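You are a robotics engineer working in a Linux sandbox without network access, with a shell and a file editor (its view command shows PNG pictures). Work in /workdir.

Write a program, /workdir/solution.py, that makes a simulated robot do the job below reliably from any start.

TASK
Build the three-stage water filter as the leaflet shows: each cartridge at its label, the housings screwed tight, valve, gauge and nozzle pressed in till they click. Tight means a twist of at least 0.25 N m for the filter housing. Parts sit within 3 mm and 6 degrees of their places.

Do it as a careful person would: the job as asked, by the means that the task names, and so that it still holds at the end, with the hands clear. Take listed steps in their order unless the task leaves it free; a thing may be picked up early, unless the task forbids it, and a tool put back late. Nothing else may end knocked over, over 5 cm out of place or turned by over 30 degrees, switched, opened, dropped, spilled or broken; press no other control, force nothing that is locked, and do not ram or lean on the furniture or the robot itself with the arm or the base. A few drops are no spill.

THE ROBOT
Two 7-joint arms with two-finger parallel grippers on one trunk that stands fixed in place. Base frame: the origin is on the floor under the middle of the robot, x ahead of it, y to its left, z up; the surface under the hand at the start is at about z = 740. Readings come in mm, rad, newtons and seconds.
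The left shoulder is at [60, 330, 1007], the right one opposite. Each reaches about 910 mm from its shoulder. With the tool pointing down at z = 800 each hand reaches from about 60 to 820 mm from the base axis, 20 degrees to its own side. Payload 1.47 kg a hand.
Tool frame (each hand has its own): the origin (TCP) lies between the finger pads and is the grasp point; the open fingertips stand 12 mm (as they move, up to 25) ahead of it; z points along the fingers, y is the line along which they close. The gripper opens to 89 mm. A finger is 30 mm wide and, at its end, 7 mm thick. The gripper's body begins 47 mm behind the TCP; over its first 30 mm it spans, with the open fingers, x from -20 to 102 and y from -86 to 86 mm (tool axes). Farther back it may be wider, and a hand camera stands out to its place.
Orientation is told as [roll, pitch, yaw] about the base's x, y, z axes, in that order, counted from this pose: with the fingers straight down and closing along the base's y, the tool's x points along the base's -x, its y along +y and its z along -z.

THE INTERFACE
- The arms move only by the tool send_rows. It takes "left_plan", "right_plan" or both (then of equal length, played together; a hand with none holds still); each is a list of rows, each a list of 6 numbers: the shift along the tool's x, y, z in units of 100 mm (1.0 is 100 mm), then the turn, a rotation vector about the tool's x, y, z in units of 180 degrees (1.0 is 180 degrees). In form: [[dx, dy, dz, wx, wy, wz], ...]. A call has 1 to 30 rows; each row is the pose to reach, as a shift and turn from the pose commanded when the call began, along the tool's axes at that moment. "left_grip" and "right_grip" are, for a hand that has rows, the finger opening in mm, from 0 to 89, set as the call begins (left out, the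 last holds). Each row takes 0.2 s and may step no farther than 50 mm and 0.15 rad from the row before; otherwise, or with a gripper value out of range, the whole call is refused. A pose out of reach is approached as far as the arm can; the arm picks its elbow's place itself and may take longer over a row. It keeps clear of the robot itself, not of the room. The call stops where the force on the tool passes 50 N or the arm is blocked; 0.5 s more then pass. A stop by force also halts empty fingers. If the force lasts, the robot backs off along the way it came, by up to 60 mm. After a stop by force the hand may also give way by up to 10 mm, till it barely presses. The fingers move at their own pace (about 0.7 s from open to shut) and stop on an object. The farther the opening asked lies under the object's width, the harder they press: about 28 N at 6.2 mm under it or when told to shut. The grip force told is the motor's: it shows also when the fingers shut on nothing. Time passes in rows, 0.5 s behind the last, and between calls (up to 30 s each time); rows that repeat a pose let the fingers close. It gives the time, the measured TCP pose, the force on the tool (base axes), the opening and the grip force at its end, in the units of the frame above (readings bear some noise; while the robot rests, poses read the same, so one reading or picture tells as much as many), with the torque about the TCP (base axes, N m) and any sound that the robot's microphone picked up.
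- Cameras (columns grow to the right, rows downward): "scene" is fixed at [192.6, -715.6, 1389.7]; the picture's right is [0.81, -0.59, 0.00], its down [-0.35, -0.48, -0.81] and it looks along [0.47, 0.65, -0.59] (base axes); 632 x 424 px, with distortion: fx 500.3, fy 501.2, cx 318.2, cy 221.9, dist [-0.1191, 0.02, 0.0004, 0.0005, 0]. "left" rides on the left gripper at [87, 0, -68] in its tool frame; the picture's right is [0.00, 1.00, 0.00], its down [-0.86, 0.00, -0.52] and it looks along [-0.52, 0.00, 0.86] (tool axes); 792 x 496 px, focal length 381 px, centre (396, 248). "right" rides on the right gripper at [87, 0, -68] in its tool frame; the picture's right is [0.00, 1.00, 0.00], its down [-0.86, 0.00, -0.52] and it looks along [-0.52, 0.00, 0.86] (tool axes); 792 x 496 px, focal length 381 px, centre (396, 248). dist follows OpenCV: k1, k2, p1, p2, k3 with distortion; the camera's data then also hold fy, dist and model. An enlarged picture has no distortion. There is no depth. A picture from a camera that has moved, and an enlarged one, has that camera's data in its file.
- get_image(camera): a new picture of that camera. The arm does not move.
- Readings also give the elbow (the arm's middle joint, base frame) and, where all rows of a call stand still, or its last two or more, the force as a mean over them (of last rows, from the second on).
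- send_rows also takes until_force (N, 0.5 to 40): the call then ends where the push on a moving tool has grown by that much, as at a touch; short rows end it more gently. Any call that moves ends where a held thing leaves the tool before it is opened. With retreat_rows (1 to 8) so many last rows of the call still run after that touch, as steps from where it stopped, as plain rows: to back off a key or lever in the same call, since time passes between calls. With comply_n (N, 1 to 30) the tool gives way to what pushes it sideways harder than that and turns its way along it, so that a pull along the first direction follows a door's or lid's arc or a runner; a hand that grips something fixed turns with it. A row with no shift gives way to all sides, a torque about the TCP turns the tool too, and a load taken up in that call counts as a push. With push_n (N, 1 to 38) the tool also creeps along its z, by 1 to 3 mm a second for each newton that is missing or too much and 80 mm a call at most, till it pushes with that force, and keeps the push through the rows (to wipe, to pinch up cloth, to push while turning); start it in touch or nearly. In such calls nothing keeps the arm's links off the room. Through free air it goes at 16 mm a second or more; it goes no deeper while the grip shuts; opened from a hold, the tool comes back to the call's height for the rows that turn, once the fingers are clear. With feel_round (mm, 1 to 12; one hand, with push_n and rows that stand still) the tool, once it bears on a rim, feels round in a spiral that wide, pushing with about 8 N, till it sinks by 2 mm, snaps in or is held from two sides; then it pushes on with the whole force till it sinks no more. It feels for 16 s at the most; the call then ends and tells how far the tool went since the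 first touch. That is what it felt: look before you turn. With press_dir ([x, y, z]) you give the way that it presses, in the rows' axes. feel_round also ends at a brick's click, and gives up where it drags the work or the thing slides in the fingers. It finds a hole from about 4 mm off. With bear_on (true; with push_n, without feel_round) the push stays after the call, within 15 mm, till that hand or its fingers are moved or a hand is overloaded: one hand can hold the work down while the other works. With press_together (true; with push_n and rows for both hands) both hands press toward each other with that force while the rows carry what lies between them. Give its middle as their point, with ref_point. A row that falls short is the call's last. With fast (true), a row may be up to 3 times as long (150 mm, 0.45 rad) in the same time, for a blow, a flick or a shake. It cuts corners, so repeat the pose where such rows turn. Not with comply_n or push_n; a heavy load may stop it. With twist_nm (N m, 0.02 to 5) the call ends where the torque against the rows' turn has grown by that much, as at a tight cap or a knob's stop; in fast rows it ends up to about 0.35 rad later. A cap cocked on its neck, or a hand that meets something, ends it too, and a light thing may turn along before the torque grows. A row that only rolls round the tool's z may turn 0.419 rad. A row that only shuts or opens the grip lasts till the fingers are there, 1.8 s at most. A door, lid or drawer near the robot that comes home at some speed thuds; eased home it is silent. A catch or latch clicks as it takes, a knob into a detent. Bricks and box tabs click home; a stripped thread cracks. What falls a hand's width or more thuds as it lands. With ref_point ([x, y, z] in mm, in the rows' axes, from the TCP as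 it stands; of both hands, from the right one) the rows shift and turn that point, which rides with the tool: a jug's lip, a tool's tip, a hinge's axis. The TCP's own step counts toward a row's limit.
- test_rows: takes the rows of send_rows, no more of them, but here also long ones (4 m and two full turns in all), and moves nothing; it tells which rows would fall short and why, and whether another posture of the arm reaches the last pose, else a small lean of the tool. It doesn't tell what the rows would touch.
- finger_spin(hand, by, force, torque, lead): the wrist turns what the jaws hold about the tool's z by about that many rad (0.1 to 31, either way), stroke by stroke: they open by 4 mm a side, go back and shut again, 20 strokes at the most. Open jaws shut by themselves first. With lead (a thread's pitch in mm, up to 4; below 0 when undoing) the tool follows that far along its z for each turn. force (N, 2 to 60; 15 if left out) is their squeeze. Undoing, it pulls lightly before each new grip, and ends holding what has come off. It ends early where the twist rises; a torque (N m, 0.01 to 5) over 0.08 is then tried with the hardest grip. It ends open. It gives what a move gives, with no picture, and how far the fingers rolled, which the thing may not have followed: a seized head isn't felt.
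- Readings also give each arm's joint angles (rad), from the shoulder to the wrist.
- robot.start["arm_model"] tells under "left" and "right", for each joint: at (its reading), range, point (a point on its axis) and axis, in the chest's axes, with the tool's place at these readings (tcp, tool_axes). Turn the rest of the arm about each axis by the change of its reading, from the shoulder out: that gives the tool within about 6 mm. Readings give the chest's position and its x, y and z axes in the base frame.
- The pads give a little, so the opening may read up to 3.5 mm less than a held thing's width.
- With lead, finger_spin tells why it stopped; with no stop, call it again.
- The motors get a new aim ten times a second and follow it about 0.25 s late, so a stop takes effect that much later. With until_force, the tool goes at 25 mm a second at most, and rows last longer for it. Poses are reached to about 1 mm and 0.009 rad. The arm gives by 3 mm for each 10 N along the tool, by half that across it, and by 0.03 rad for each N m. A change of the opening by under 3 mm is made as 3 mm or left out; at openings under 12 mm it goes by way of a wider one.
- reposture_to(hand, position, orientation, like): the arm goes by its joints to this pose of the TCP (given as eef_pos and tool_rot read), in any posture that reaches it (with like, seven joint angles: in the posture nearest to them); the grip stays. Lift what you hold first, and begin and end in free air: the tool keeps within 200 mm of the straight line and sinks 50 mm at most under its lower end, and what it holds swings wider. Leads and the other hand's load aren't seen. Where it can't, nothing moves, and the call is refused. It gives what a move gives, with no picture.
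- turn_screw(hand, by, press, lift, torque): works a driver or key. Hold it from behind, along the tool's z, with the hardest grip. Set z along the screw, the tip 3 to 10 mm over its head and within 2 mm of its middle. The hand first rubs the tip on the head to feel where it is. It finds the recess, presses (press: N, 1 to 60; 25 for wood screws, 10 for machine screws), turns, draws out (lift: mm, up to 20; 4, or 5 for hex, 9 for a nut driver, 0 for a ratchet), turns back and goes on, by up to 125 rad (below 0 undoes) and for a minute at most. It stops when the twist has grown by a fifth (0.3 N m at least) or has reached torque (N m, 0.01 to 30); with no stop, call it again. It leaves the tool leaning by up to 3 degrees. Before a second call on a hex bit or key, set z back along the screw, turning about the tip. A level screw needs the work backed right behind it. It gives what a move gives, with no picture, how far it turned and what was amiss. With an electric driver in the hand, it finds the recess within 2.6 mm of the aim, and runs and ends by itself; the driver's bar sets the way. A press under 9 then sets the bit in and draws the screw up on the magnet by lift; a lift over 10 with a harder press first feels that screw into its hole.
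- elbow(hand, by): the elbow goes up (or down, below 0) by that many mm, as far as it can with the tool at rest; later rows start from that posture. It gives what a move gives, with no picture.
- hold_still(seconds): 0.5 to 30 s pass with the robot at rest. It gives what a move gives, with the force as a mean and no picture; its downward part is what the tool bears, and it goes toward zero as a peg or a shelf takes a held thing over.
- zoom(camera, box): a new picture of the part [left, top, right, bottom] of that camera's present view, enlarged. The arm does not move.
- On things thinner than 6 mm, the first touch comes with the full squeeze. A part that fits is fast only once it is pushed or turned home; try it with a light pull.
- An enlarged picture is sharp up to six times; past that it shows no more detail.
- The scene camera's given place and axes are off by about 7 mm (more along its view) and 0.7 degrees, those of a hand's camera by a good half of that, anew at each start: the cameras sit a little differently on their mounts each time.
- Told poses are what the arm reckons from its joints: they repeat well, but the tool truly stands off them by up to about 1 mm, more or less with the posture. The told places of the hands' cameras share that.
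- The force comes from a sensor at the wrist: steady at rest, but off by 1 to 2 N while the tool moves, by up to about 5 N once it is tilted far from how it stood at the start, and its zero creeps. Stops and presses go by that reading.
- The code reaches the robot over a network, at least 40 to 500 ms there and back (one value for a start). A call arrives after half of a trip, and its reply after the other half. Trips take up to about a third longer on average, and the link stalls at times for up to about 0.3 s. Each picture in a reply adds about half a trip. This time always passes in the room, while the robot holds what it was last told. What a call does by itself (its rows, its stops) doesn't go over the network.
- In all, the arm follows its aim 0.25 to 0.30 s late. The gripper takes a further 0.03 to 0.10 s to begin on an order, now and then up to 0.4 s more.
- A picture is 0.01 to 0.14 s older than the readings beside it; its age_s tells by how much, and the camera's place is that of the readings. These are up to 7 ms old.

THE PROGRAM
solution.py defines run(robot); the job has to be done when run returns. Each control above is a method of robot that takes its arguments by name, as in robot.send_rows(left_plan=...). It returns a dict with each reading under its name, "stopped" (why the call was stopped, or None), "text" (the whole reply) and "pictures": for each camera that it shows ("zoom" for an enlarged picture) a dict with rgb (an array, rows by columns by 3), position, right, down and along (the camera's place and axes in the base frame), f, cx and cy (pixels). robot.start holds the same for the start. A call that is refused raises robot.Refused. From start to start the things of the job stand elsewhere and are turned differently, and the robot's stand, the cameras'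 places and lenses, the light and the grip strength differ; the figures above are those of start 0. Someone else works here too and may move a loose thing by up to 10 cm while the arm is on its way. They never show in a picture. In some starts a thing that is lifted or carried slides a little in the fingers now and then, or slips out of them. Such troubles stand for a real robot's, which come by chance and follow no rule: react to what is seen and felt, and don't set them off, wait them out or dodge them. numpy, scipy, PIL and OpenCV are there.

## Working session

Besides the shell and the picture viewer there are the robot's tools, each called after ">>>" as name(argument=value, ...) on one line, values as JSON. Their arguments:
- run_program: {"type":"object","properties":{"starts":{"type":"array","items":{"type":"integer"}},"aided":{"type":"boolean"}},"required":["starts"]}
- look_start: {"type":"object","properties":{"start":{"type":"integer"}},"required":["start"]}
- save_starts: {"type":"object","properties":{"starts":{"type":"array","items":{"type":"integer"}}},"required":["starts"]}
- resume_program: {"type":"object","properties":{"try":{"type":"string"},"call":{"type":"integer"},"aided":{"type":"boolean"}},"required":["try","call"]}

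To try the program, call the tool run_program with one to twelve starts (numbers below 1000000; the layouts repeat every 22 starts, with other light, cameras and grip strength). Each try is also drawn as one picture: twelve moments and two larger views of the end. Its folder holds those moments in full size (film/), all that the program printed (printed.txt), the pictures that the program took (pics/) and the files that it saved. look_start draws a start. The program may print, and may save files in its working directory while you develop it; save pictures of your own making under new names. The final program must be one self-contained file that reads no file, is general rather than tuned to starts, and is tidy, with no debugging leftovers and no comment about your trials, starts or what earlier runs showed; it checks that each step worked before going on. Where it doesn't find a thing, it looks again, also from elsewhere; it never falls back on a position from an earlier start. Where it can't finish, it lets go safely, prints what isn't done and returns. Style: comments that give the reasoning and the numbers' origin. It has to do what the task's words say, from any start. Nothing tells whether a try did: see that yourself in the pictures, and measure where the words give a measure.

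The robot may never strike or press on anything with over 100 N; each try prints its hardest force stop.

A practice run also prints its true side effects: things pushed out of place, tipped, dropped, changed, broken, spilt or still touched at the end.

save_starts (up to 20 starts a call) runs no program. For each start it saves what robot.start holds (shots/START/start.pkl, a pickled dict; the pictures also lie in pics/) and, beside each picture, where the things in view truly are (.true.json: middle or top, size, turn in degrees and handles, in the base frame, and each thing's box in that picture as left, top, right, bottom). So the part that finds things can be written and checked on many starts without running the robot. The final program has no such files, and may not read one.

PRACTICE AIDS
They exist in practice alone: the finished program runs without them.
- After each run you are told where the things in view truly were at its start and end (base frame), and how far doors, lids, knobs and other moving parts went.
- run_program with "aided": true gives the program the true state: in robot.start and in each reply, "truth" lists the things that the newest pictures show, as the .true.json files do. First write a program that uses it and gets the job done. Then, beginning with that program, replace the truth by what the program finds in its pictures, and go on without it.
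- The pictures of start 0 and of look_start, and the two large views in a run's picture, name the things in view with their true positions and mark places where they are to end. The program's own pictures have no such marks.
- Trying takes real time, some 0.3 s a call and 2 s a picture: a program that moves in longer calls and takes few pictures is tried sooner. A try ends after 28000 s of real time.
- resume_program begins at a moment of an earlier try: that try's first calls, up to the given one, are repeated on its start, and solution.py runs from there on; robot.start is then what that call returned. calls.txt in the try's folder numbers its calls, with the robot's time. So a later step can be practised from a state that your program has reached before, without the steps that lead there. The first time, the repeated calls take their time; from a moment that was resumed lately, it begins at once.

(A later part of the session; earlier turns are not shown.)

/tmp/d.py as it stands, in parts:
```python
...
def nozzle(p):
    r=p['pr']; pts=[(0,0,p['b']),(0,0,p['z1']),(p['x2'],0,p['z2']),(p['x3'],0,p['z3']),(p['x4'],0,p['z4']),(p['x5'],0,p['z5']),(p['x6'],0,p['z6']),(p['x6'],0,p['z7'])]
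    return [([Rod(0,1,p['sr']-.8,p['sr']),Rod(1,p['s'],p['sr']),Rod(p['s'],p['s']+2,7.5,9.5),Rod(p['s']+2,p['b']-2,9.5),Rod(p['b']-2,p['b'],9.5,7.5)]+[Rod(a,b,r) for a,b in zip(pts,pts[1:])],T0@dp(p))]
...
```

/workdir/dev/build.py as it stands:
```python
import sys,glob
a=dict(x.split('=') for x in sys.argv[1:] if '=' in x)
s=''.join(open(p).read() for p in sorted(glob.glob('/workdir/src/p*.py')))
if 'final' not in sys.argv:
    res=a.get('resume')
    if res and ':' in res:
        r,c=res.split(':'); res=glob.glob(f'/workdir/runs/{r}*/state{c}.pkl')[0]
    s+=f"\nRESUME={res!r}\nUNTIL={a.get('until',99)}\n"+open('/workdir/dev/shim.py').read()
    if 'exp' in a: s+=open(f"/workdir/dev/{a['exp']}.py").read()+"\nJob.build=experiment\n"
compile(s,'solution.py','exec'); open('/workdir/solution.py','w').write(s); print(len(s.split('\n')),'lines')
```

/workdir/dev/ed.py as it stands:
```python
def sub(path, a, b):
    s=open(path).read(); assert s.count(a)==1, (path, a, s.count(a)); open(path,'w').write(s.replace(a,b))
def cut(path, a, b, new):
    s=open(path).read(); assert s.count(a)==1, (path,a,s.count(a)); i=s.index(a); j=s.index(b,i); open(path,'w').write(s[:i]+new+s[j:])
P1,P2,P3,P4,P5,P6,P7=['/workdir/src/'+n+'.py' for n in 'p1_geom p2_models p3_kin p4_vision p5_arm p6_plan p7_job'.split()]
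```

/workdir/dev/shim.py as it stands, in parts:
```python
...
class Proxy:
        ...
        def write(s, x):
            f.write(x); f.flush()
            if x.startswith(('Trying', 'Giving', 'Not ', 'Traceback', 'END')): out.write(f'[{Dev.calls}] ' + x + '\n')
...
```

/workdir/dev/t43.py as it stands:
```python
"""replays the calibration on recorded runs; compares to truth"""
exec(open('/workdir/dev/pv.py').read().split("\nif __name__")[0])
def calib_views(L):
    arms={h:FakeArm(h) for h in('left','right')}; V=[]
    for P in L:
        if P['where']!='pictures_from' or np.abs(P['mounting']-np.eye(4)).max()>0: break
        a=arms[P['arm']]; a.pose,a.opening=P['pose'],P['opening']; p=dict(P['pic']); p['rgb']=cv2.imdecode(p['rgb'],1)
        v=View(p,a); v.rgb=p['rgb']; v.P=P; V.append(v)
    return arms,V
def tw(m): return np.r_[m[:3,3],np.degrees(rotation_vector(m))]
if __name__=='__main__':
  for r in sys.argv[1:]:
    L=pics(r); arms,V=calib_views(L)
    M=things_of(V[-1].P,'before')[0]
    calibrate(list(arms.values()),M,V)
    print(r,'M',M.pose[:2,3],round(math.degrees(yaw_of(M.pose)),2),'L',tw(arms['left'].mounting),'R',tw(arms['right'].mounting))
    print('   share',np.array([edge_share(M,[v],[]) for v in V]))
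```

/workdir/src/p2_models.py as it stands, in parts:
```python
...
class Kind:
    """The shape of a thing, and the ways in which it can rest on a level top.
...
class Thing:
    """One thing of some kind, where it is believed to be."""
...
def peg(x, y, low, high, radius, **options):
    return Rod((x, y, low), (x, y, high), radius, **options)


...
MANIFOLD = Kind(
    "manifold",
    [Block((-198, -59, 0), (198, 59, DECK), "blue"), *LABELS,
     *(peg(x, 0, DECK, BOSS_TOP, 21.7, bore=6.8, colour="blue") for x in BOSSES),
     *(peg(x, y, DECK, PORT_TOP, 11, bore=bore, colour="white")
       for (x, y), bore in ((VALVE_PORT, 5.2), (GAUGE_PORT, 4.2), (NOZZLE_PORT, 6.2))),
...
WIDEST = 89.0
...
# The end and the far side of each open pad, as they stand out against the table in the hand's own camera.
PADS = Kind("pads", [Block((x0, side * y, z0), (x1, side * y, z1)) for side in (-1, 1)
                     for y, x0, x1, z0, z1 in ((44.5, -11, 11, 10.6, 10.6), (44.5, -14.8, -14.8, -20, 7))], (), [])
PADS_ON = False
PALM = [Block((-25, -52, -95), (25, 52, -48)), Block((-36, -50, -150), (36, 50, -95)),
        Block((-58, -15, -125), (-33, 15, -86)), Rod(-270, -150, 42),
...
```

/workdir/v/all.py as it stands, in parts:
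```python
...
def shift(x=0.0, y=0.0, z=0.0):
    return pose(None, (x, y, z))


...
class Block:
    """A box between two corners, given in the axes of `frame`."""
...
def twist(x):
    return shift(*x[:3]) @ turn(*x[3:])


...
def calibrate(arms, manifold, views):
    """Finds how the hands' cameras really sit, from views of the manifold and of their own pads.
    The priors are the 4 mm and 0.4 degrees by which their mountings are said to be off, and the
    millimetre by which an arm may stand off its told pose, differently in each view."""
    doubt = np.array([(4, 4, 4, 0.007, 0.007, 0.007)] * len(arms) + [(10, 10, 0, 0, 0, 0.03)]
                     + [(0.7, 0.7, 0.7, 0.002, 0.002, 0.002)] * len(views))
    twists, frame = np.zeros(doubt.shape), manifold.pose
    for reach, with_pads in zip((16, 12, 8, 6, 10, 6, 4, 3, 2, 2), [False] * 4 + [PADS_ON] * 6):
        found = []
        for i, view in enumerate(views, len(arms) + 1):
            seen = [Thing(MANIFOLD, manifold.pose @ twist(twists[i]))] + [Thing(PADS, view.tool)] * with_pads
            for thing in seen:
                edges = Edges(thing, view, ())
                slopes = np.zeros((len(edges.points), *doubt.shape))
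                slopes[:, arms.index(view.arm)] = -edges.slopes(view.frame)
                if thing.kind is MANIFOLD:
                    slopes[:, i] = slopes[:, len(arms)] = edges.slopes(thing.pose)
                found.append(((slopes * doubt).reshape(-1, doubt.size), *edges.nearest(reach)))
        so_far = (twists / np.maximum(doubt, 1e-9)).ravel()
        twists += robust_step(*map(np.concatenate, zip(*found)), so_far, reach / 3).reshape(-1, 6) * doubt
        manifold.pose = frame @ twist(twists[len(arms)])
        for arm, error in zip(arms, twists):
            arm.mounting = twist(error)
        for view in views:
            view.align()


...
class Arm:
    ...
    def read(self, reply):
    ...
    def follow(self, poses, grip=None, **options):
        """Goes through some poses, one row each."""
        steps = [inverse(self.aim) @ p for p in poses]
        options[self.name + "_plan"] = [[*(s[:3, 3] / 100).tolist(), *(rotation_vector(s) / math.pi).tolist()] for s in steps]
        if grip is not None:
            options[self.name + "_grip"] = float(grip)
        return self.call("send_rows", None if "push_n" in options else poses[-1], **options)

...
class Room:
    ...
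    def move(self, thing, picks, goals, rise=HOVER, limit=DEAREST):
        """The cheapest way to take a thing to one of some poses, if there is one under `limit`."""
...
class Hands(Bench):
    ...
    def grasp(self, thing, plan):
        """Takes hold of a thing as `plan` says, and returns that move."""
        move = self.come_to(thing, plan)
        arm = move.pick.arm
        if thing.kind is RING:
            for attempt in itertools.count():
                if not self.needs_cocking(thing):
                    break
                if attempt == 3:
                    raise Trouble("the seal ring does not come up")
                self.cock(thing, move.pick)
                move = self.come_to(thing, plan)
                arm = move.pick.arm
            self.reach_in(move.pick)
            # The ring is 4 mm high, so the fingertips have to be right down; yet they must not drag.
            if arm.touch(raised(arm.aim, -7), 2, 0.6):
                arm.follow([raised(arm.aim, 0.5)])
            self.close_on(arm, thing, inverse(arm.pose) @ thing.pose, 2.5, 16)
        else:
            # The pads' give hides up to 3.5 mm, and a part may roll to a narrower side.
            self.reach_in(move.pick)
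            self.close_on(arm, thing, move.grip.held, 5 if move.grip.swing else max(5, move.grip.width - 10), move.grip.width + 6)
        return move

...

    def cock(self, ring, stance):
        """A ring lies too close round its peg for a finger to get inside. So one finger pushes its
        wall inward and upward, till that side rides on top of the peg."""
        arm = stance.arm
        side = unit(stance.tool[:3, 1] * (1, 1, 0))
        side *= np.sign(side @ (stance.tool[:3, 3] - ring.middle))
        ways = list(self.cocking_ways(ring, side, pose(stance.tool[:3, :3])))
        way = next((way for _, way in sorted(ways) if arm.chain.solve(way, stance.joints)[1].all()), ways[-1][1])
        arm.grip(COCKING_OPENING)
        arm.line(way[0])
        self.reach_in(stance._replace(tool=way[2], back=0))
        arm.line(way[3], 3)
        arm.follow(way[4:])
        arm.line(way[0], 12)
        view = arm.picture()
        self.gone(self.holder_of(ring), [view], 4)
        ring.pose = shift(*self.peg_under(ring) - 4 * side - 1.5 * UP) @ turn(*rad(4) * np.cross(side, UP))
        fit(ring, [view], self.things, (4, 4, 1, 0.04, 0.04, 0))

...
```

```bash
cd /workdir && cat src/p3_kin.py src/p6_plan.py
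```

```text
# ---------------------------------------------------------------------------
# The arms: kinematics, and the commands of the robot in base-frame poses.
# ---------------------------------------------------------------------------

TOOL_DOWN = np.diag([-1.0, 1.0, -1.0])  # the tool's axes where roll, pitch and yaw read zero
JOINT_RESERVE = 0.1    # plans stay this far from the joints' ends, to leave room for corrections
LEAST_EASE = 0.1       # reached with the elbow some 10 mm short of its full stretch
WRIST_BEND = (-1.2, 2.3)  # joint 6: beyond these the hand folds onto the forearm
WILLING = np.array([1, 1, 0.3, 1, 0.6, 1, 1])  # joint 3 swings the elbow aside, so it is spared


def axis_turns(axis, angles):
    """Rotation matrices about one axis, by Rodrigues' formula."""
    x, y, z = axis
    k = np.array([[0, -z, y], [z, 0, -x], [-y, x, 0]])
    return np.eye(3) + np.sin(angles)[:, None, None] * k + (1 - np.cos(angles))[:, None, None] * (k @ k)


class Chain:
    """The kinematics of one arm, for many postures at once."""

    def __init__(self, model, chest):
        self.zero, self.limits = np.array(model["at"]), np.array(model["range"])
        self.points = apply(chest, model["point"])
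        self.axes = unit(np.array(model["axis"]) @ chest[:3, :3].T)
        self.tool = chest @ pose(Rotation.from_matrix(np.array(model["tool_axes"]).T).as_matrix(), model["tcp"])
        self.shoulder = self.points[0]

    def forward(self, joints):
        """The tool's poses, and a point on and the direction of each joint's axis."""
        joints = np.atleast_2d(joints)
        frames = np.tile(np.eye(4), (len(joints), 1, 1))
        points, axes = [], []
        for i, (point, axis) in enumerate(zip(self.points, self.axes)):
            points.append(frames[:, :3, :3] @ point + frames[:, :3, 3])
            axes.append(frames[:, :3, :3] @ axis)
            frames[:, :3, :3] = frames[:, :3, :3] @ axis_turns(axis, joints[:, i] - self.zero[i])
            frames[:, :3, 3] = points[-1] - frames[:, :3, :3] @ point
        return frames @ self.tool, np.stack(points, 1), np.stack(axes, 1)

    def slopes(self, joints):
        """The tool's poses and how each joint moves it; 300 mm weigh as much as one radian."""
        tools, points, axes = self.forward(joints)
        return tools, np.concatenate([np.cross(axes, tools[:, None, :3, 3] - points) / 300, axes], 2)

    def solve(self, targets, seeds=None):
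        """Postures for tool poses, and which of them are fit for use."""
        targets = np.reshape(targets, (-1, 4, 4))
        joints = self.first_guess(targets) if seeds is None else np.array(np.broadcast_to(seeds, (len(targets), 7)))
        busy = np.arange(len(targets))
        for _ in range(30):
            tools, slopes = self.slopes(joints[busy])
            error = np.hstack([(targets[busy, :3, 3] - tools[:, :3, 3]) / 300, Rotation.from_matrix(
                targets[busy, :3, :3] @ tools[:, :3, :3].transpose(0, 2, 1)).as_rotvec()])
            far = np.linalg.norm(error, axis=1) > 1e-3
            busy = busy[far]
            if not len(busy):
                break
            slopes = slopes[far] * WILLING[:, None]
            step = WILLING * np.linalg.solve(slopes @ slopes.transpose(0, 2, 1) + 1e-3 * np.eye(7),
                                             slopes @ error[far, :, None])[..., 0]
            joints[busy] += step / np.maximum(1, np.abs(step).max(1, keepdims=True) / 0.4)
            joints[busy, 3] = np.maximum(joints[busy, 3], 0.4)
        if seeds is None:
            joints[:, 6] = wrap(joints[:, 6])
        good = ((joints > self.limits[:, 0] + JOINT_RESERVE) & (joints < self.limits[:, 1] - JOINT_RESERVE)).all(1)
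        good &= (joints[:, 5] > WRIST_BEND[0]) & (joints[:, 5] < WRIST_BEND[1])
        good &= self.ease(joints) > LEAST_EASE
        good[busy] = False
        return joints, good

    def first_guess(self, targets):
        """The elbow straight above the line from shoulder to wrist, far from the table."""
        wrist = targets[:, :3, 3] - 250 * targets[:, :3, 2] - self.shoulder
        joints = np.tile([0, 0.3, 0, 1.5, 0, 1.2, 0], (len(targets), 1)).astype(float)
        joints[:, 0] = np.arctan2(wrist[:, 1], wrist[:, 0]) * self.axes[0, 2]
        # The last joint only rolls the tool, so it is set at once and not searched for.
        tools, _, axes = self.forward(joints)
        joints[:, 6] = np.arctan2((np.cross(tools[:, :3, 0], targets[:, :3, 0]) * axes[:, 6]).sum(1),
                                  (tools[:, :3, 0] * targets[:, :3, 0]).sum(1))
        return joints

    def can_roll(self, joints, angle):
        """Whether the last joint has the range to turn a hanging tool so far about the vertical."""
        rolled = joints[6] + angle * self.forward(joints)[2][0, 6, 2]
        return self.limits[6, 0] + JOINT_RESERVE < rolled < self.limits[6, 1] - JOINT_RESERVE

    def ease(self, joints):
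        """How readily the tool moves in its hardest direction: zero in a singular posture."""
        return np.linalg.svd(self.slopes(joints)[1], compute_uv=False)[:, -1]


# ---------------------------------------------------------------------------
# Planning: where the arms have room, how a thing can be gripped, and the ways
# between two postures.
# ---------------------------------------------------------------------------

AMPLE = 20.0       # the room kept on the way; more is not measured
OVER_TABLE = 1.5   # left under the fingertips; the tool stands off its reading by up to 1 mm
FOREARM, UPPER_ARM = 62.0, 88.0  # radii; the upper arm's takes in its crook and the bulge of its joints
HOVER = 70.0       # from this far above its grip the hand's camera sees a thing whole
CRUISE = TABLE + 105  # no loose thing reaches up to here, wherever it may have been moved
UPRIGHT_REACH = 715.0  # how far from the shoulder, on the level, a hand gets with its fingers straight down
CHEAP, DEAREST = 3.2, 9.0  # a move that costs more than the first strains the arm or passes close by things
REGRIP = 0.6       # what one more grip costs, as it is one more chance to lose a part
LEANS = [rad(sign * angle) for angle in (15, 30, 40, 50, 60, 75, 90) for sign in (1, -1)] + [0.0]
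ROUND = [turn(z=rad(angle)) for angle in range(0, 360, 15)]

Grip = collections.namedtuple("Grip", "cost tool held width swing", defaults=[0])
Stance = collections.namedtuple("Stance", "cost arm tool joints opening back")
Move = collections.namedtuple("Move", "cost thing grip pick put")


@functools.lru_cache(None)
def probe(opening):
    """Points on the hand, and how far each has to stay from things: more where they are sparse."""
    parts = [(solid, 4, 1.5) if isinstance(solid, Block) else (solid, 8, 3.5) for solid in fingers(opening)]
    parts += [(solid, 12, 7.0) for solid in PALM]
    skins = [solid.skin(step) for solid, step, _ in parts]
    return np.vstack(skins), np.concatenate([[need] * len(skin) for skin, (_, _, need) in zip(skins, parts)])


def body(arm, tools, joints, opening, load=None):
    """Points on the hand, its load and the arm in some postures, and the room that each needs."""
    points, needs = probe(round(opening))
    if load is not None:
        points, needs = np.vstack([points, load]), np.concatenate([needs, np.ones(len(load))])
    tools = np.reshape(tools, (-1, 4, 4))
    hand = points @ tools[:, :3, :3].transpose(0, 2, 1) + tools[:, None, :3, 3]
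    _, links, _ = arm.chain.forward(joints)
    upper_arm = np.linspace(links[:, 1], links[:, 3], 11, axis=1)[:, 5:]  # its first half is not over the table
    forearm = np.linspace(links[:, 3], links[:, 4], 9, axis=1)
    return np.hstack([hand, upper_arm, forearm]), np.concatenate([needs, [UPPER_ARM] * 6, [FOREARM] * 9])


def between(local, grow=0.0):
    """Of points in the frame of the pads' centre, those that lie between the pads."""
    x, _, z = local.T
    return local[(np.abs(x) < PAD + grow) & (z < PAD + grow) & (z > PAD - 44)]


def lowered(pads, skin, height):
    """Centres the pads on what lies between them, their lowest corner no lower than `height`.
    Returns their pose and the points of the skin in its frame."""
    for _ in range(2):
        across = between(apply(inverse(pads), skin))[:, 1]
        across = across if len(across) else np.zeros(1)
        pads = pads @ shift(y=(across.min() + across.max()) / 2)
        corner = pads[2, 3] - np.abs(pads[2, :3]) @ (PAD, np.ptp(across) / 2 + 11, PAD)
        pads = raised(pads, max(0, height - corner))
    return pads, apply(inverse(pads), skin)


def grip_at(cost, pads, width, where):
    tool = pads @ shift(z=PAD - fingertip(width))
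    return Grip(cost, tool, inverse(tool) @ where, width)


def rod_grips(thing):
    """The ways to grip a part across its axis, so that it can be fitted."""
    kind = thing.kind
    upright = abs(thing.pose[2, 2]) > 0.85
    ends = [thing.pose]
    if kind.reversible and not upright:
        ends.append(thing.pose @ shift(z=2 * kind.middle[2]) @ turn(x=math.pi))
    for where in ends:
        skin = apply(where, kind.skin)
        level = math.atan2(where[2, 1], where[2, 0])
        spins = ([(0, spin) for spin in ROUND] if upright else
                 [(0.6 * abs(roll), turn(z=level + half + rad(12 * roll))) for half in (0, math.pi) for roll in (0, 1, -1)])
        for (penalty, spin), lean, (rank, height) in itertools.product(spins, LEANS, enumerate(kind.holds)):
            wanted = where @ shift(z=height) @ spin @ pose(TOOL_DOWN) @ turn(y=lean)
            if wanted[2, 2] > 0.05:
                continue
            pads, local = lowered(wanted, skin, TABLE + OVER_TABLE)
            if np.abs((inverse(pads) @ wanted)[::2, 3]).max() < PAD - 3:
                grip = grip_at(0.3 * rank + penalty, pads, min(np.ptp(between(local)[:, 1]), WIDEST), where)
                # The camera should see the part's lower end from the side, to aim it at its place.
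                sight = np.linalg.norm(np.cross(unit(grip.held[:3, 3] - CAMERA[:3, 3]), grip.held[:3, 2]))
                yield grip._replace(cost=grip.cost + ramp(sight, 0.5, 0.2))


def level_grips(thing):
    """Pads that close about level on a thing: in every direction and lean, at every place."""
    skin = apply(thing.pose, thing.kind.fine)
    top, middle = skin[:, 2].max(), thing.middle
    heights = [TABLE + OVER_TABLE] if top < TABLE + 21 else [top - 10, min(top - 18, middle[2] - 8) if top < TABLE + 60 else top - 25]
    for yaw, lean, roll in itertools.product(ROUND, (0, 15, -15, 30, -30, 45, -45, -60), (0, 8, -8)):
        attitude = yaw @ pose(TOOL_DOWN) @ turn(y=-rad(lean)) @ turn(x=rad(roll))
        aside = (skin - middle) @ yaw[:3, 0]
        for place, height in itertools.product(spread(aside.min() - 10, aside.max() + 10, 3 + thing.kind.radius / 15), heights):
            near = skin[np.abs(aside - place) < 26]
            pads = shift(*(middle + place * yaw[:3, 0])[:2], height + PAD) @ attitude
            yield (0.03 * abs(roll) + 0.02 * abs(place), *lowered(pads, near, height))


def swung(thing, angle):
    """A thing's pose after a turn about the vertical through the middle of its axis."""
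    hub = apply(thing.pose, (0, 0, thing.kind.middle[2]))
    return shift(*hub) @ turn(z=angle) @ shift(*-hub) @ thing.pose


def loose_grips(thing):
    """Any firm grip, to get a thing out of a corner. It is firm if both pads bear with their faces,
    not their edges, at places that lie opposite within the angle of friction; and it is sure if
    that stays so when the pads are some millimetres off. Pads that close aslant on the middle of
    a slim lying part will do as well, as they swing it into their own direction."""
    slim = thing.kind in (TUBE, VALVE, NOZZLE) and abs(thing.pose[2, 2]) < 0.3
    hub = apply(thing.pose, (0, 0, thing.kind.middle[2]))
    for cost, pads, local in level_grips(thing):
        touched = between(local, -3)
        least, width, outer, most = (np.ptp(between(local, grow)[:, 1]) if len(between(local, grow)) else 0 for grow in (-5, -3, 1.5, 3))
        if not width or not 7 < outer < WIDEST - 12:
            continue
        a, b = (touched[side * touched[:, 1] > (side * touched[:, 1]).max() - 0.7][:, ::2] for side in (-1, 1))
        offset = np.maximum(0, np.maximum(a.min(0) - b.max(0), b.min(0) - a.max(0)))
        swing = wrap(2 * (math.atan2(*pads[1::-1, 1]) + math.pi / 2 - math.atan2(*thing.pose[1::-1, 2]))) / 2
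        if outer < width + 1.5 and np.linalg.norm(offset) < 0.2 * width:
            yield grip_at(cost + 0.5 + ramp(width, 50, 75) + 2 * ramp(most - least, 1, 8), pads, width, thing.pose)
        elif slim and abs(swing) < rad(62) and np.linalg.norm((hub - pads[:3, 3])[:2]) < 12:
            x, y, z = apply(inverse(pads), hub)
            grip = grip_at(cost + 0.6 + abs(swing) + 4 * abs(pads[2, 1]) + 2 * ramp(max(abs(x), z), PAD - 4, PAD + 1),
                           pads, 19, shift(*-y * pads[:2, 1]) @ swung(thing, swing))
            yield grip._replace(width=outer, swing=swing)


def ring_attitude(side, half=0.0, lean=0):
    """The tool's attitude for closing along one of a ring's radii."""
    return turn(z=math.atan2(side[1], side[0]) + math.pi / 2 + half) @ pose(TOOL_DOWN) @ turn(y=rad(lean))


def ring_tool(tip, side, attitude, opening):
    """The tool with the end of its outer pad at `tip`, and its lowest corner at that height.
    A leaning finger meets the ring only with the part of its end that is near that corner."""
    slope = attitude[2, 0]
    corner = -math.copysign(PAD, slope)
    bearing = corner * (1 - min(1, 3 / max(abs(slope) * 2 * PAD, 1e-6)))
    tool = shift(*tip - opening / 2 * side) @ attitude @ shift(-bearing, 0, -fingertip(opening))
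    return raised(tool, (bearing - corner) * slope)


def ring_grips(thing, sides, floor):
    """Grips on a ring's wall, which leave it round. The fingertips stand 3 mm over its underside,
    or over the `floor` inside it; they feel their way from there."""
    for (cost, side), half, lean in itertools.product(sides, (0, math.pi), (0, 8, -8, 16, -16, 24, -24)):
        centre = thing.pose[:3, 3].copy()
        centre[2] = 3 + max(centre[2] - RING_RADIUS * side @ thing.pose[:3, 2], floor)
        tool = ring_tool(centre + (RING_RADIUS * abs(thing.pose[2, 2]) + 5.6) * side, side, ring_attitude(side, half, lean), 20)
        level = shift(*thing.pose[:2, 3], centre[2] - 3)
        yield Grip(cost + abs(lean) / 8, tool, inverse(tool) @ level, 6)


class Room:
    """The things on the table as obstacles, and what the arms can do among them."""

    def __init__(self, arms, things, cruise=CRUISE):
        self.arms, self.things, self.cruise = arms, things, cruise

    def gaps(self, points, needs, without):
        """For each posture, by how much it keeps off the things, and how low it reaches."""
        gaps = np.full(points.shape[:2], AMPLE)
        needs = np.broadcast_to(needs, gaps.shape)
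        under = points[..., 2] - needs
        for thing in self.things:
            if thing is not without:
                near = under < thing.skin[:, 2].max() + AMPLE
                near[near] = np.linalg.norm(points[near] - thing.middle, axis=1) < thing.kind.radius + needs[near] + AMPLE
                if near.any():
                    gaps[near] = np.minimum(gaps[near], thing.distance(points[near]) - needs[near])
        return gaps.min(1), under.min(1)

    @staticmethod
    def reachable(arm, tools, rise, spare=0.0):
        """For the tool poses that an arm reaches, also `rise` higher and `spare` farther out: the strain,
        index and posture."""
        tools = np.reshape(tools, (-1, 4, 4))
        joints, good = arm.chain.solve(tools)
        strain = np.zeros(len(tools))
        if good.any():
            beyond = raised(tools[good], rise)
            beyond[:, :2, 3] += spare * unit(beyond[:, :2, 3] - arm.chain.shoulder[:2])
            higher, fine = arm.chain.solve(beyond, joints[good])
            ease = np.minimum(arm.chain.ease(joints[good]), arm.chain.ease(higher))
            down = -tools[good, 2, 2]
            strain[good] = (ramp(ease, 0.2, LEAST_EASE) + 0.15 * np.abs(joints[good, 4]) + 0.1 * np.abs(joints[good, 2])
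                            + 0.5 * ramp(np.abs(joints[good, 6]), 2.6, 3) + 0.4 * (1 - down) + ramp(down, 0.5, 0))
            good[good] = fine
        return [(strain[i], i, joints[i]) for i in np.flatnonzero(good)]

    def stance(self, cost, arm, tool, joints, thing, where, width):
        """An arm with its fingers open round a thing in some pose, if they have room for that and a way
        out: straight up, or first back along the fingers, which also lets a low hand's camera see it.
        What the arm holds already does fit its hand, whatever the models say."""
        own = Thing(thing.kind, where)
        for play, penalty in ((14, 0), (7, 0.6)):
            opening = min(width + play, WIDEST)
            points, needs = body(arm, tool, joints, opening)
            (gap,), (lowest,) = self.gaps(points, needs, thing)
            for back in ((0, 45) if tool[2, 2] < -0.45 else (45, 0)) if gap > 0 and lowest > TABLE - 1 else ():
                way = [-back * share * tool[:3, 2] for share in (0, 0.33, 0.67, 1) if back or not share]
                moved = points + np.array(way + [way[-1] + height * UP for height in (12, 24, 36, 48)])[:, None]
                close = (own.distance(moved) - needs).min(1)
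                loose = thing.kind is RING or close.min() > (min(0, close[0] - 1) if thing is arm.load else 0)
                # Farther up only the leaflet can be in the way, as it overhangs.
                higher = moved[-1] + np.arange(24, 220, 24)[:, None, None] * UP
                if loose and all(self.gaps(some, needs, thing)[0].min() > least for some, least in ((moved, 0), (higher, 4))):
                    return Stance(cost + penalty + 0.8 * ramp(gap, 6, 0), arm, tool, joints, opening, back)
        return None

    def put(self, arm, thing, grip, goals, rise):
        """The easiest stance for setting a thing down in one of some poses, each with its cost."""
        tools = [where @ inverse(grip.held) for _, where in goals]
        best = None
        for cost, i, joints in sorted(((strain + goals[i][0], i, joints) for strain, i, joints in self.reachable(arm, tools, rise)),
                                      key=lambda entry: entry[0]):
            if best and best.cost <= cost:
                break
            stance = self.stance(cost, arm, tools[i], joints, thing, goals[i][1], grip.width)
            if stance and (not best or stance.cost < best.cost):
                best = stance
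        return best

    def free(self, thing, poses):
        """Whether a thing can pass through some poses and at most graze the others."""
        return self.gaps(np.array([apply(where, thing.kind.skin) for where in poses]), 0, thing)[0].min() > -2.5

    def picks(self, grips, spare=0.0):
        """The grips that an arm reaches: their cost so far, the arm, grip and posture, the cheapest first."""
        grips = list(grips)
        return sorted(((grips[i].cost + strain, arm, grips[i], joints) for arm in self.arms if grips
                       for strain, i, joints in self.reachable(arm, [grip.tool for grip in grips], HOVER, spare)),
                      key=lambda entry: entry[0])

    def pick(self, thing, cost, arm, grip, joints):
        stance = self.stance(cost, arm, grip.tool, joints, thing, thing.pose, grip.width)
        if stance and (not grip.swing or self.free(thing, [swung(thing, share * grip.swing) for share in (0.33, 0.67, 1)])):
            return stance
        return None

    def first_pick(self, thing, picks):
        return next(filter(None, (self.pick(thing, *pick) for pick in picks)), None)

    def move(self, thing, picks, goals, rise=HOVER, limit=DEAREST):
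        """The cheapest way to take a thing to one of some poses, if there is one under `limit`."""
        best, puts = None, {}
        for cost, arm, grip, joints in picks:
            if cost + 0.1 > limit:
                break
            pick = self.pick(thing, cost, arm, grip, joints)
            if pick and pick.cost < limit:
                # Grips that hold the thing's axis alike fare alike at the goal.
                key = arm, *np.round(grip.held[:3, 2], 2), *np.round(grip.held[:3, 3])
                if key not in puts:
                    puts[key] = self.put(arm, thing, grip, goals, rise)
                if puts[key] and pick.cost + puts[key].cost < limit:
                    limit = pick.cost + puts[key].cost
                    best = Move(limit, thing, grip, pick, puts[key])
        return best

    def without(self, thing, *added):
        return Room(self.arms, [other for other in self.things if other is not thing] + list(added))

    def clearance(self, arm, tools, joints):
        """For an arm as it is now, with its load, in some postures: the room round it, and its
        height over the cruising level."""
        load = apply(arm.held, arm.load.kind.skin) if arm.load else None
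        gaps, lowest = self.gaps(*body(arm, tools, joints, arm.opening, load), arm.load)
        return np.array([gaps, np.minimum(lowest - self.cruise, AMPLE)])

    def clear_above(self, arm, tool, joints):
        """The lowest pose straight above this one that has ample room, or else has most, and its posture."""
        tools = np.array([raised(tool, height) for height in range(0, 241, 15)])
        postures, good = arm.chain.solve(tools, joints)
        room = self.clearance(arm, tools, postures)
        good &= room[0] > min(room[0, 0], 0) - 3
        good[0] = True
        worth = (1, 0.1) @ np.minimum(room, AMPLE - 1)
        best = np.where(np.logical_and.accumulate(good), worth, -np.inf).argmax()
        return tools[best], postures[best]

    def straight(self, arm, tool, joints):
        """Whether a pose is so near, and the way there so free, that the tool can go straight."""
        if np.abs(joints - arm.joints).max() > 0.5 or apart(arm.pose, tool) > 120:
            return False
        postures = np.linspace(arm.joints, joints, 8)
        gaps = self.clearance(arm, [partway(arm.pose, tool, share) for share in np.linspace(0, 1, 8)], postures)[0]
        return gaps.min() > min(gaps[0], gaps[-1], 6) - 1

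    def route(self, arm, goal):
        """Postures that lead from the arm's own to `goal`, with room all along the straight lines
        between their joint angles: the shortest way over some stops that lie higher or nearer."""
        ends = np.array([arm.joints, goal])
        seeds = np.repeat([*ends, ends.mean(0)], 10, 0)
        tools = arm.chain.forward(seeds)[0]
        inward = unit((arm.chain.shoulder - tools[:, :3, 3]) * (1, 1, 0))
        for tool, way, (up, back) in zip(tools, inward, itertools.cycle(itertools.product((25, 60, 120, 220, 330), (0, 140)))):
            tool[:3, 3] += up * UP + back * way
        stops, good = arm.chain.solve(tools, seeds)
        stops = np.vstack([ends, stops[good], arm.chain.solve(parking(arm))[0]])
        least = np.minimum(self.clearance(arm, arm.chain.forward(ends)[0], ends).min(1) - 4, (AMPLE - 5, 0))
        lengths = np.linalg.norm((stops[:, None] - stops) * (1, 1, 0.7, 1, 0.4, 0.4, 0.15), axis=2)

        def passable(a, b):
            postures = np.linspace(stops[a], stops[b], int(lengths[a, b] / 0.04) + 3)
            return all((self.clearance(arm, arm.chain.forward(some)[0], some).min(1) > least).all()
                       for some in (postures[::4], postures))

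        heap, done = [(0, 0, [0])], set()
        while heap:
            _, length, path = heapq.heappop(heap)
            here = path[-1]
            if here in done or here and not passable(path[-2], here):
                continue
            if here == 1:
                return stops[path[1:]]
            done.add(here)
            for onward in set(range(len(stops))) - done:
                longer = length + lengths[here, onward] + 0.1
                heapq.heappush(heap, (longer + lengths[onward, 1], longer, path + [onward]))
        raise Refusal(f"the {arm.name} arm has no free way to its goal")


def parking(arm):
    """Beside the robot's chest: out of the other arm's way and sight, and above the leaflet."""
    return shift(250, 480 * arm.side, 1130) @ turn(z=math.pi) @ pose(TOOL_DOWN)
```

```bash
cd /workdir && cat > /tmp/e.py <<'EOF'
exec(open('/workdir/dev/ed.py').read())
sub(P4,'''    for reach, with_pads in zip((16, 12, 8, 6, 10, 6, 4, 3, 2, 2), [False] * 4 + [PADS_ON] * 6):
        found = []
        for i, view in enumerate(views, len(arms) + 1):
            seen = [Thing(MANIFOLD, manifold.pose @ twist(twists[i]))] + [Thing(PADS, view.tool)] * with_pads
            for thing in seen:
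''','''    for stage, reach in enumerate((16, 12, 8, 6, 10, 6, 4, 3, 2, 2)):
        found = []
        for i, view in enumerate(views, len(arms) + 1):
            # The pads are so near that they lie within reach only once the manifold has done the rough work.
            for thing in [Thing(MANIFOLD, manifold.pose @ twist(twists[i]))] + [Thing(PADS, view.tool)] * (stage > 3):
''')
sub(P2,'''PADS = Kind("pads", [Block((x0, side * y, z0), (x1, side * y, z1)) for side in (-1, 1)
                     for y, x0, x1, z0, z1 in ((44.5, -11, 11, 10.6, 10.6), (44.5, -14.8, -14.8, -20, 7))], (), [])
PADS_ON = False
''','''PADS = Kind("pads", [Block((x0, y, z0), (x1, y, z1)) for y in (-WIDEST / 2, WIDEST / 2)
                     for x0, z0, x1, z1 in ((-11, 10.6, 11, 10.6), (-14.8, -20, -14.8, 7))], (), [])
''')
sub(P7,'self.cock(thing, move.pick)','self.cock(thing, move.pick, 1.2 * attempt)')
sub(P7,'''    def cock(self, ring, stance):
        """A ring lies too close round its peg for a finger to get inside. So one finger pushes its
        wall inward and upward, till that side rides on top of the peg."""''','''    def cock(self, ring, stance, further):
        """A ring lies too close round its peg for a finger to get inside. So one finger pushes its
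        wall inward and upward, till that side rides on top of the peg. Where that has failed, it goes
        in `further`; at worst the holder slides that little bit."""''')
sub(P7,'''        arm.follow(way[4:])
''','''        arm.follow([shift(*-further * side) @ tool for tool in way[4:]])
''')
s=open(P1).read()
open(P1,'w').write('''"""Builds the three-stage water filter in the order of its leaflet: seal rings, core tubes, cartridges,
housings, and then valve, gauge and nozzle.

The hands' cameras find all things by matching models of their shapes with the pictures. Each part is
gripped so that it can be stood upright, is measured in the fingers, and is lowered by feel. Housings
are turned till they are tight, fittings are pressed till they click. Each step is checked by sight or
touch; after a slip, or when a thing has been moved, the robot looks again and does the step anew.
"""

'''+s)
EOF
python3 /tmp/e.py && python3 dev/t47.py on | tail -1 && python3 dev/build.py
```

```text
[-0.06  0.01  0.01  0.04 -0.02 -0.01 -0.    0.06] [0.27 0.18 0.21 0.28 0.23 0.23 0.19 0.2 ]
2433 lines
```

>>> run_program(starts=[110,113,114,117], aided=true)

```text
start 110: the program ran to its end; ended at 1697 s after 709 calls; force stops 1, the hardest at 50 N; side effects: none; picture: runs/052_start110/film.png
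truly, at the start (base frame, mm): seal ring middle [507.0, -322.0, 760.0], turned -82.0 degrees; core tube middle [540.0, -414.0, 790.0], turned -103.0 degrees; seal ring middle [596.0, -309.0, 760.0], turned -82.0 degrees; core tube middle [588.0, -425.0, 790.0], turned -103.0 degrees; carbon cartridge middle [810.0, 196.0, 776.0], turned -28.0 degrees; seal ring middle [685.0, -296.0, 760.0], turned -82.0 degrees; core tube middle [637.0, -436.0, 790.0], turned -103.0 degrees; resin cartridge middle [635.0, 271.0, 776.0], turned -55.0 degrees; filter housing middle [549.0, 388.0, 767.0], turned 31.0 degrees; filter housing middle [526.0, 243.0, 787.0], turned -114.0 degrees; filter housing middle [735.0, 376.0, 767.0], turned 156.0 degrees; inlet valve middle [786.0, 50.0, 748.0], turned 143.0 degrees; pressure gauge middle [884.0, -150.0, 762.0], turned -117.0 degrees; outlet nozzle middle [886.0, -254.0, 747.0], turned -96.0 degrees; seal holder middle [596.0, -309.0, 750.0], turned -82.0 degrees; tube block middle [588.0, -425.0, 755.0], turned -103.0 degrees
truly, at the end (base frame, mm): seal ring middle [639.0, 57.0, 772.0], turned -60.0 degrees; sediment cartridge middle [640.0, 58.0, 820.0], turned -138.0 degrees; core tube middle [640.0, -30.0, 814.0], turned 159.0 degrees; carbon cartridge middle [639.0, -31.0, 820.0], turned -44.0 degrees; seal ring middle [641.0, -119.0, 772.0], turned 94.0 degrees; core tube middle [640.0, 58.0, 814.0], turned 150.0 degrees; resin cartridge middle [640.0, -118.0, 820.0], turned 19.0 degrees; filter housing middle [640.0, -30.0, 821.0], turned 44.0 degrees; filter housing middle [640.0, 58.0, 821.0], turned 46.0 degrees; filter housing middle [640.0, -118.0, 821.0], turned 22.0 degrees; inlet valve middle [608.0, 138.0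, 804.0], turned -91.0 degrees; pressure gauge middle [672.0, 138.0, 794.0], turned -91.0 degrees; outlet nozzle middle [640.0, -208.0, 813.0], turned -91.0 degrees
[516] Trying again, as the pressure gauge is held so that it can't be set down.
[709] END calls 709 t 1697 cpu 139 pics 105

start 113: the program ran to its end; ended at 1180 s after 509 calls; force stops 0; side effects: none; picture: runs/052_start113/film.png
truly, at the start (base frame, mm): seal ring middle [548.0, -326.0, 760.0], turned -82.0 degrees; core tube middle [638.0, -432.0, 790.0], turned -89.0 degrees; sediment cartridge middle [645.0, 237.0, 776.0], turned -176.0 degrees; seal ring middle [637.0, -313.0, 760.0], turned -82.0 degrees; core tube middle [688.0, -431.0, 790.0], turned -89.0 degrees; carbon cartridge middle [761.0, 138.0, 776.0], turned 53.0 degrees; seal ring middle [726.0, -300.0, 760.0], turned -82.0 degrees; core tube middle [738.0, -431.0, 790.0], turned -89.0 degrees; resin cartridge middle [501.0, 201.0, 776.0], turned -12.0 degrees; filter housing middle [405.0, 348.0, 767.0], turned 99.0 degrees; filter housing middle [565.0, 320.0, 767.0], turned -117.0 degrees; filter housing middle [746.0, 331.0, 767.0], turned -11.0 degrees; inlet valve middle [763.0, 0.0, 748.0], turned 117.0 degrees; pressure gauge middle [728.0, -104.0, 762.0], turned 25.0 degrees; outlet nozzle middle [872.0, -213.0, 789.0], turned -164.0 degrees
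truly, at the end (base frame, mm): seal ring middle [640.0, -118.0, 772.0], turned -105.0 degrees; core tube middle [356.0, 112.0, 747.0], turned -179.0 degrees; sediment cartridge middle [645.0, 237.0, 776.0], turned -176.0 degrees; seal ring middle [640.0, -30.0, 772.0], turned -134.0 degrees; core tube middle [640.0, -30.0, 814.0], turned -102.0 degrees; carbon cartridge middle [761.0, 138.0, 776.0], turned 53.0 degrees; seal ring middle [640.0, 57.0, 772.0], turned -3.0 degrees; core tube middle [640.0, 58.0, 814.0], turned -45.0 degrees; resin cartridge middle [501.0, 201.0, 776.0], turned -12.0 degrees; filter housing middle [405.0, 348.0, 767.0], turned 99.0 degrees; filter housing middle [565.0, 320.0, 767.0], turned -117.0 degrees; filter housing middle [746.0, 331.0, 767.0], turned -11.0 degrees; inlet valve middle [443.0, -158.0, 748.0], turned -153.0 degrees; pressure gauge middle [428.0, 3.0, 759.0], turned 60.0 degrees; outlet nozzle middle [872.0, -213.0, 789.0], turned -164.0 degrees
[219] Trying again, as the core tube left the fingers.
[308] Trying again, as the fingers did not close on the core tube.
[336] Trying again, as the core tube seems not to be where it was.
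[367] Trying again, as the fingers did not close on the core tube.
[396] Trying again, as the core tube seems not to be where it was.
[447] Trying again, as the filter housing seems not to be where it was.
[467] Trying again, as the fingers did not close on the core tube.
[484] Trying again, as the core tube seems not to be where it was.
[506] Trying again, as no hand gets at the core tube.
[506] Giving up, as 8 attempts have failed. Not fitted: core tube, sediment cartridge, carbon cartridge, resin cartridge, filter housing, filter housing, filter housing, inlet valve, pressure gauge, outlet nozzle.
[509] END calls 509 t 1180 cpu 456 pics 117

start 114: the program ran to its end; ended at 1959 s after 812 calls; force stops 0; side effects: none; picture: runs/052_start114/film.png
truly, at the start (base frame, mm): seal ring middle [502.0, -290.0, 760.0], turned -96.0 degrees; core tube middle [525.0, -428.0, 790.0], turned -72.0 degrees; sediment cartridge middle [617.0, 309.0, 776.0], turned -162.0 degrees; seal ring middle [591.0, -300.0, 760.0], turned -96.0 degrees; core tube middle [573.0, -413.0, 790.0], turned -72.0 degrees; carbon cartridge middle [796.0, 286.0, 776.0], turned 15.0 degrees; seal ring middle [681.0, -309.0, 760.0], turned -96.0 degrees; core tube middle [620.0, -398.0, 790.0], turned -72.0 degrees; resin cartridge middle [575.0, 231.0, 776.0], turned 172.0 degrees; filter housing middle [516.0, 362.0, 767.0], turned -63.0 degrees; filter housing middle [593.0, 453.0, 767.0], turned -27.0 degrees; filter housing middle [692.0, 425.0, 767.0], turned 43.0 degrees; inlet valve middle [773.0, 24.0, 748.0], turned -120.0 degrees; pressure gauge middle [731.0, -168.0, 762.0], turned 79.0 degrees; outlet nozzle middle [904.0, -148.0, 747.0], turned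 27.0 degrees; seal holder middle [591.0, -300.0, 750.0], turned -96.0 degrees
truly, at the end (base frame, mm): seal ring middle [640.0, -31.0, 772.0], turned 41.0 degrees; sediment cartridge middle [641.0, 58.0, 820.0], turned -88.0 degrees; seal ring middle [640.0, -118.0, 772.0], turned -137.0 degrees; core tube middle [640.0, -30.0, 814.0], turned 164.0 degrees; carbon cartridge middle [641.0, -31.0, 820.0], turned 45.0 degrees; seal ring middle [640.0, 58.0, 772.0], turned 141.0 degrees; core tube middle [640.0, -118.0, 814.0], turned -12.0 degrees; resin cartridge middle [639.0, -119.0, 820.0], turned -51.0 degrees; filter housing middle [640.0, -30.0, 821.0], turned -1.0 degrees; filter housing middle [640.0, -118.0, 821.0], turned 24.0 degrees; filter housing middle [640.0, 58.0, 821.0], turned -19.0 degrees; inlet valve middle [609.0, 138.0, 804.0], turned -92.0 degrees; pressure gauge middle [672.0, 138.0, 794.0], turned -93.0 degrees; outlet nozzle middle [640.0, -208.0, 813.0], turned -89.0 degrees
[180] Trying again, as the fingers did not close on the outlet nozzle.
[504] Trying again, as the inlet valve is held so that it can't be set down.
[689] Trying again, as the outlet nozzle left the fingers.
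[713] Trying again, as the outlet nozzle left the fingers.
[812] END calls 812 t 1959 cpu 180 pics 124

start 117: the program ran to its end; ended at 1630 s after 697 calls; force stops 0; side effects: none; picture: runs/052_start117/film.png
truly, at the start (base frame, mm): seal ring middle [532.0, -409.0, 760.0], turned -89.0 degrees; core tube middle [498.0, -494.0, 790.0], turned -94.0 degrees; sediment cartridge middle [529.0, 112.0, 776.0], turned 152.0 degrees; seal ring middle [622.0, -407.0, 760.0], turned -89.0 degrees; core tube middle [548.0, -497.0, 790.0], turned -94.0 degrees; carbon cartridge middle [801.0, 56.0, 776.0], turned 50.0 degrees; seal ring middle [712.0, -405.0, 760.0], turned -89.0 degrees; core tube middle [598.0, -501.0, 790.0], turned -94.0 degrees; resin cartridge middle [370.0, 49.0, 776.0], turned -98.0 degrees; filter housing middle [433.0, 231.0, 767.0], turned 79.0 degrees; filter housing middle [602.0, 230.0, 767.0], turned -114.0 degrees; filter housing middle [739.0, 240.0, 767.0], turned -12.0 degrees; inlet valve middle [855.0, -232.0, 748.0], turned 38.0 degrees; pressure gauge middle [728.0, -214.0, 758.0], turned -109.0 degrees; outlet nozzle middle [881.0, -362.0, 747.0], turned -66.0 degrees; tube block middle [548.0, -497.0, 755.0], turned -94.0 degrees
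truly, at the end (base frame, mm): seal ring middle [640.0, -218.0, 772.0], turned -14.0 degrees; sediment cartridge middle [640.0, -43.0, 820.0], turned -148.0 degrees; seal ring middle [639.0, -131.0, 772.0], turned -178.0 degrees; core tube middle [640.0, -42.0, 814.0], turned 103.0 degrees; carbon cartridge middle [641.0, -131.0, 820.0], turned -11.0 degrees; seal ring middle [641.0, -42.0, 772.0], turned -180.0 degrees; core tube middle [640.0, -130.0, 814.0], turned -15.0 degrees; resin cartridge middle [641.0, -219.0, 820.0], turned -144.0 degrees; filter housing middle [640.0, -130.0, 821.0], turned 16.0 degrees; filter housing middle [640.0, -42.0, 821.0], turned -107.0 degrees; filter housing middle [640.0, -218.0, 821.0], turned -3.0 degrees; inlet valve middle [608.0, 38.0, 804.0], turned -90.0 degrees; pressure gauge middle [672.0, 38.0, 794.0], turned -91.0 degrees; outlet nozzle middle [640.0, -308.0, 813.0], turned -90.0 degrees
[204] Trying again, as the outlet nozzle seems not to be where it was.
[697] END calls 697 t 1629 cpu 144 pics 105
```

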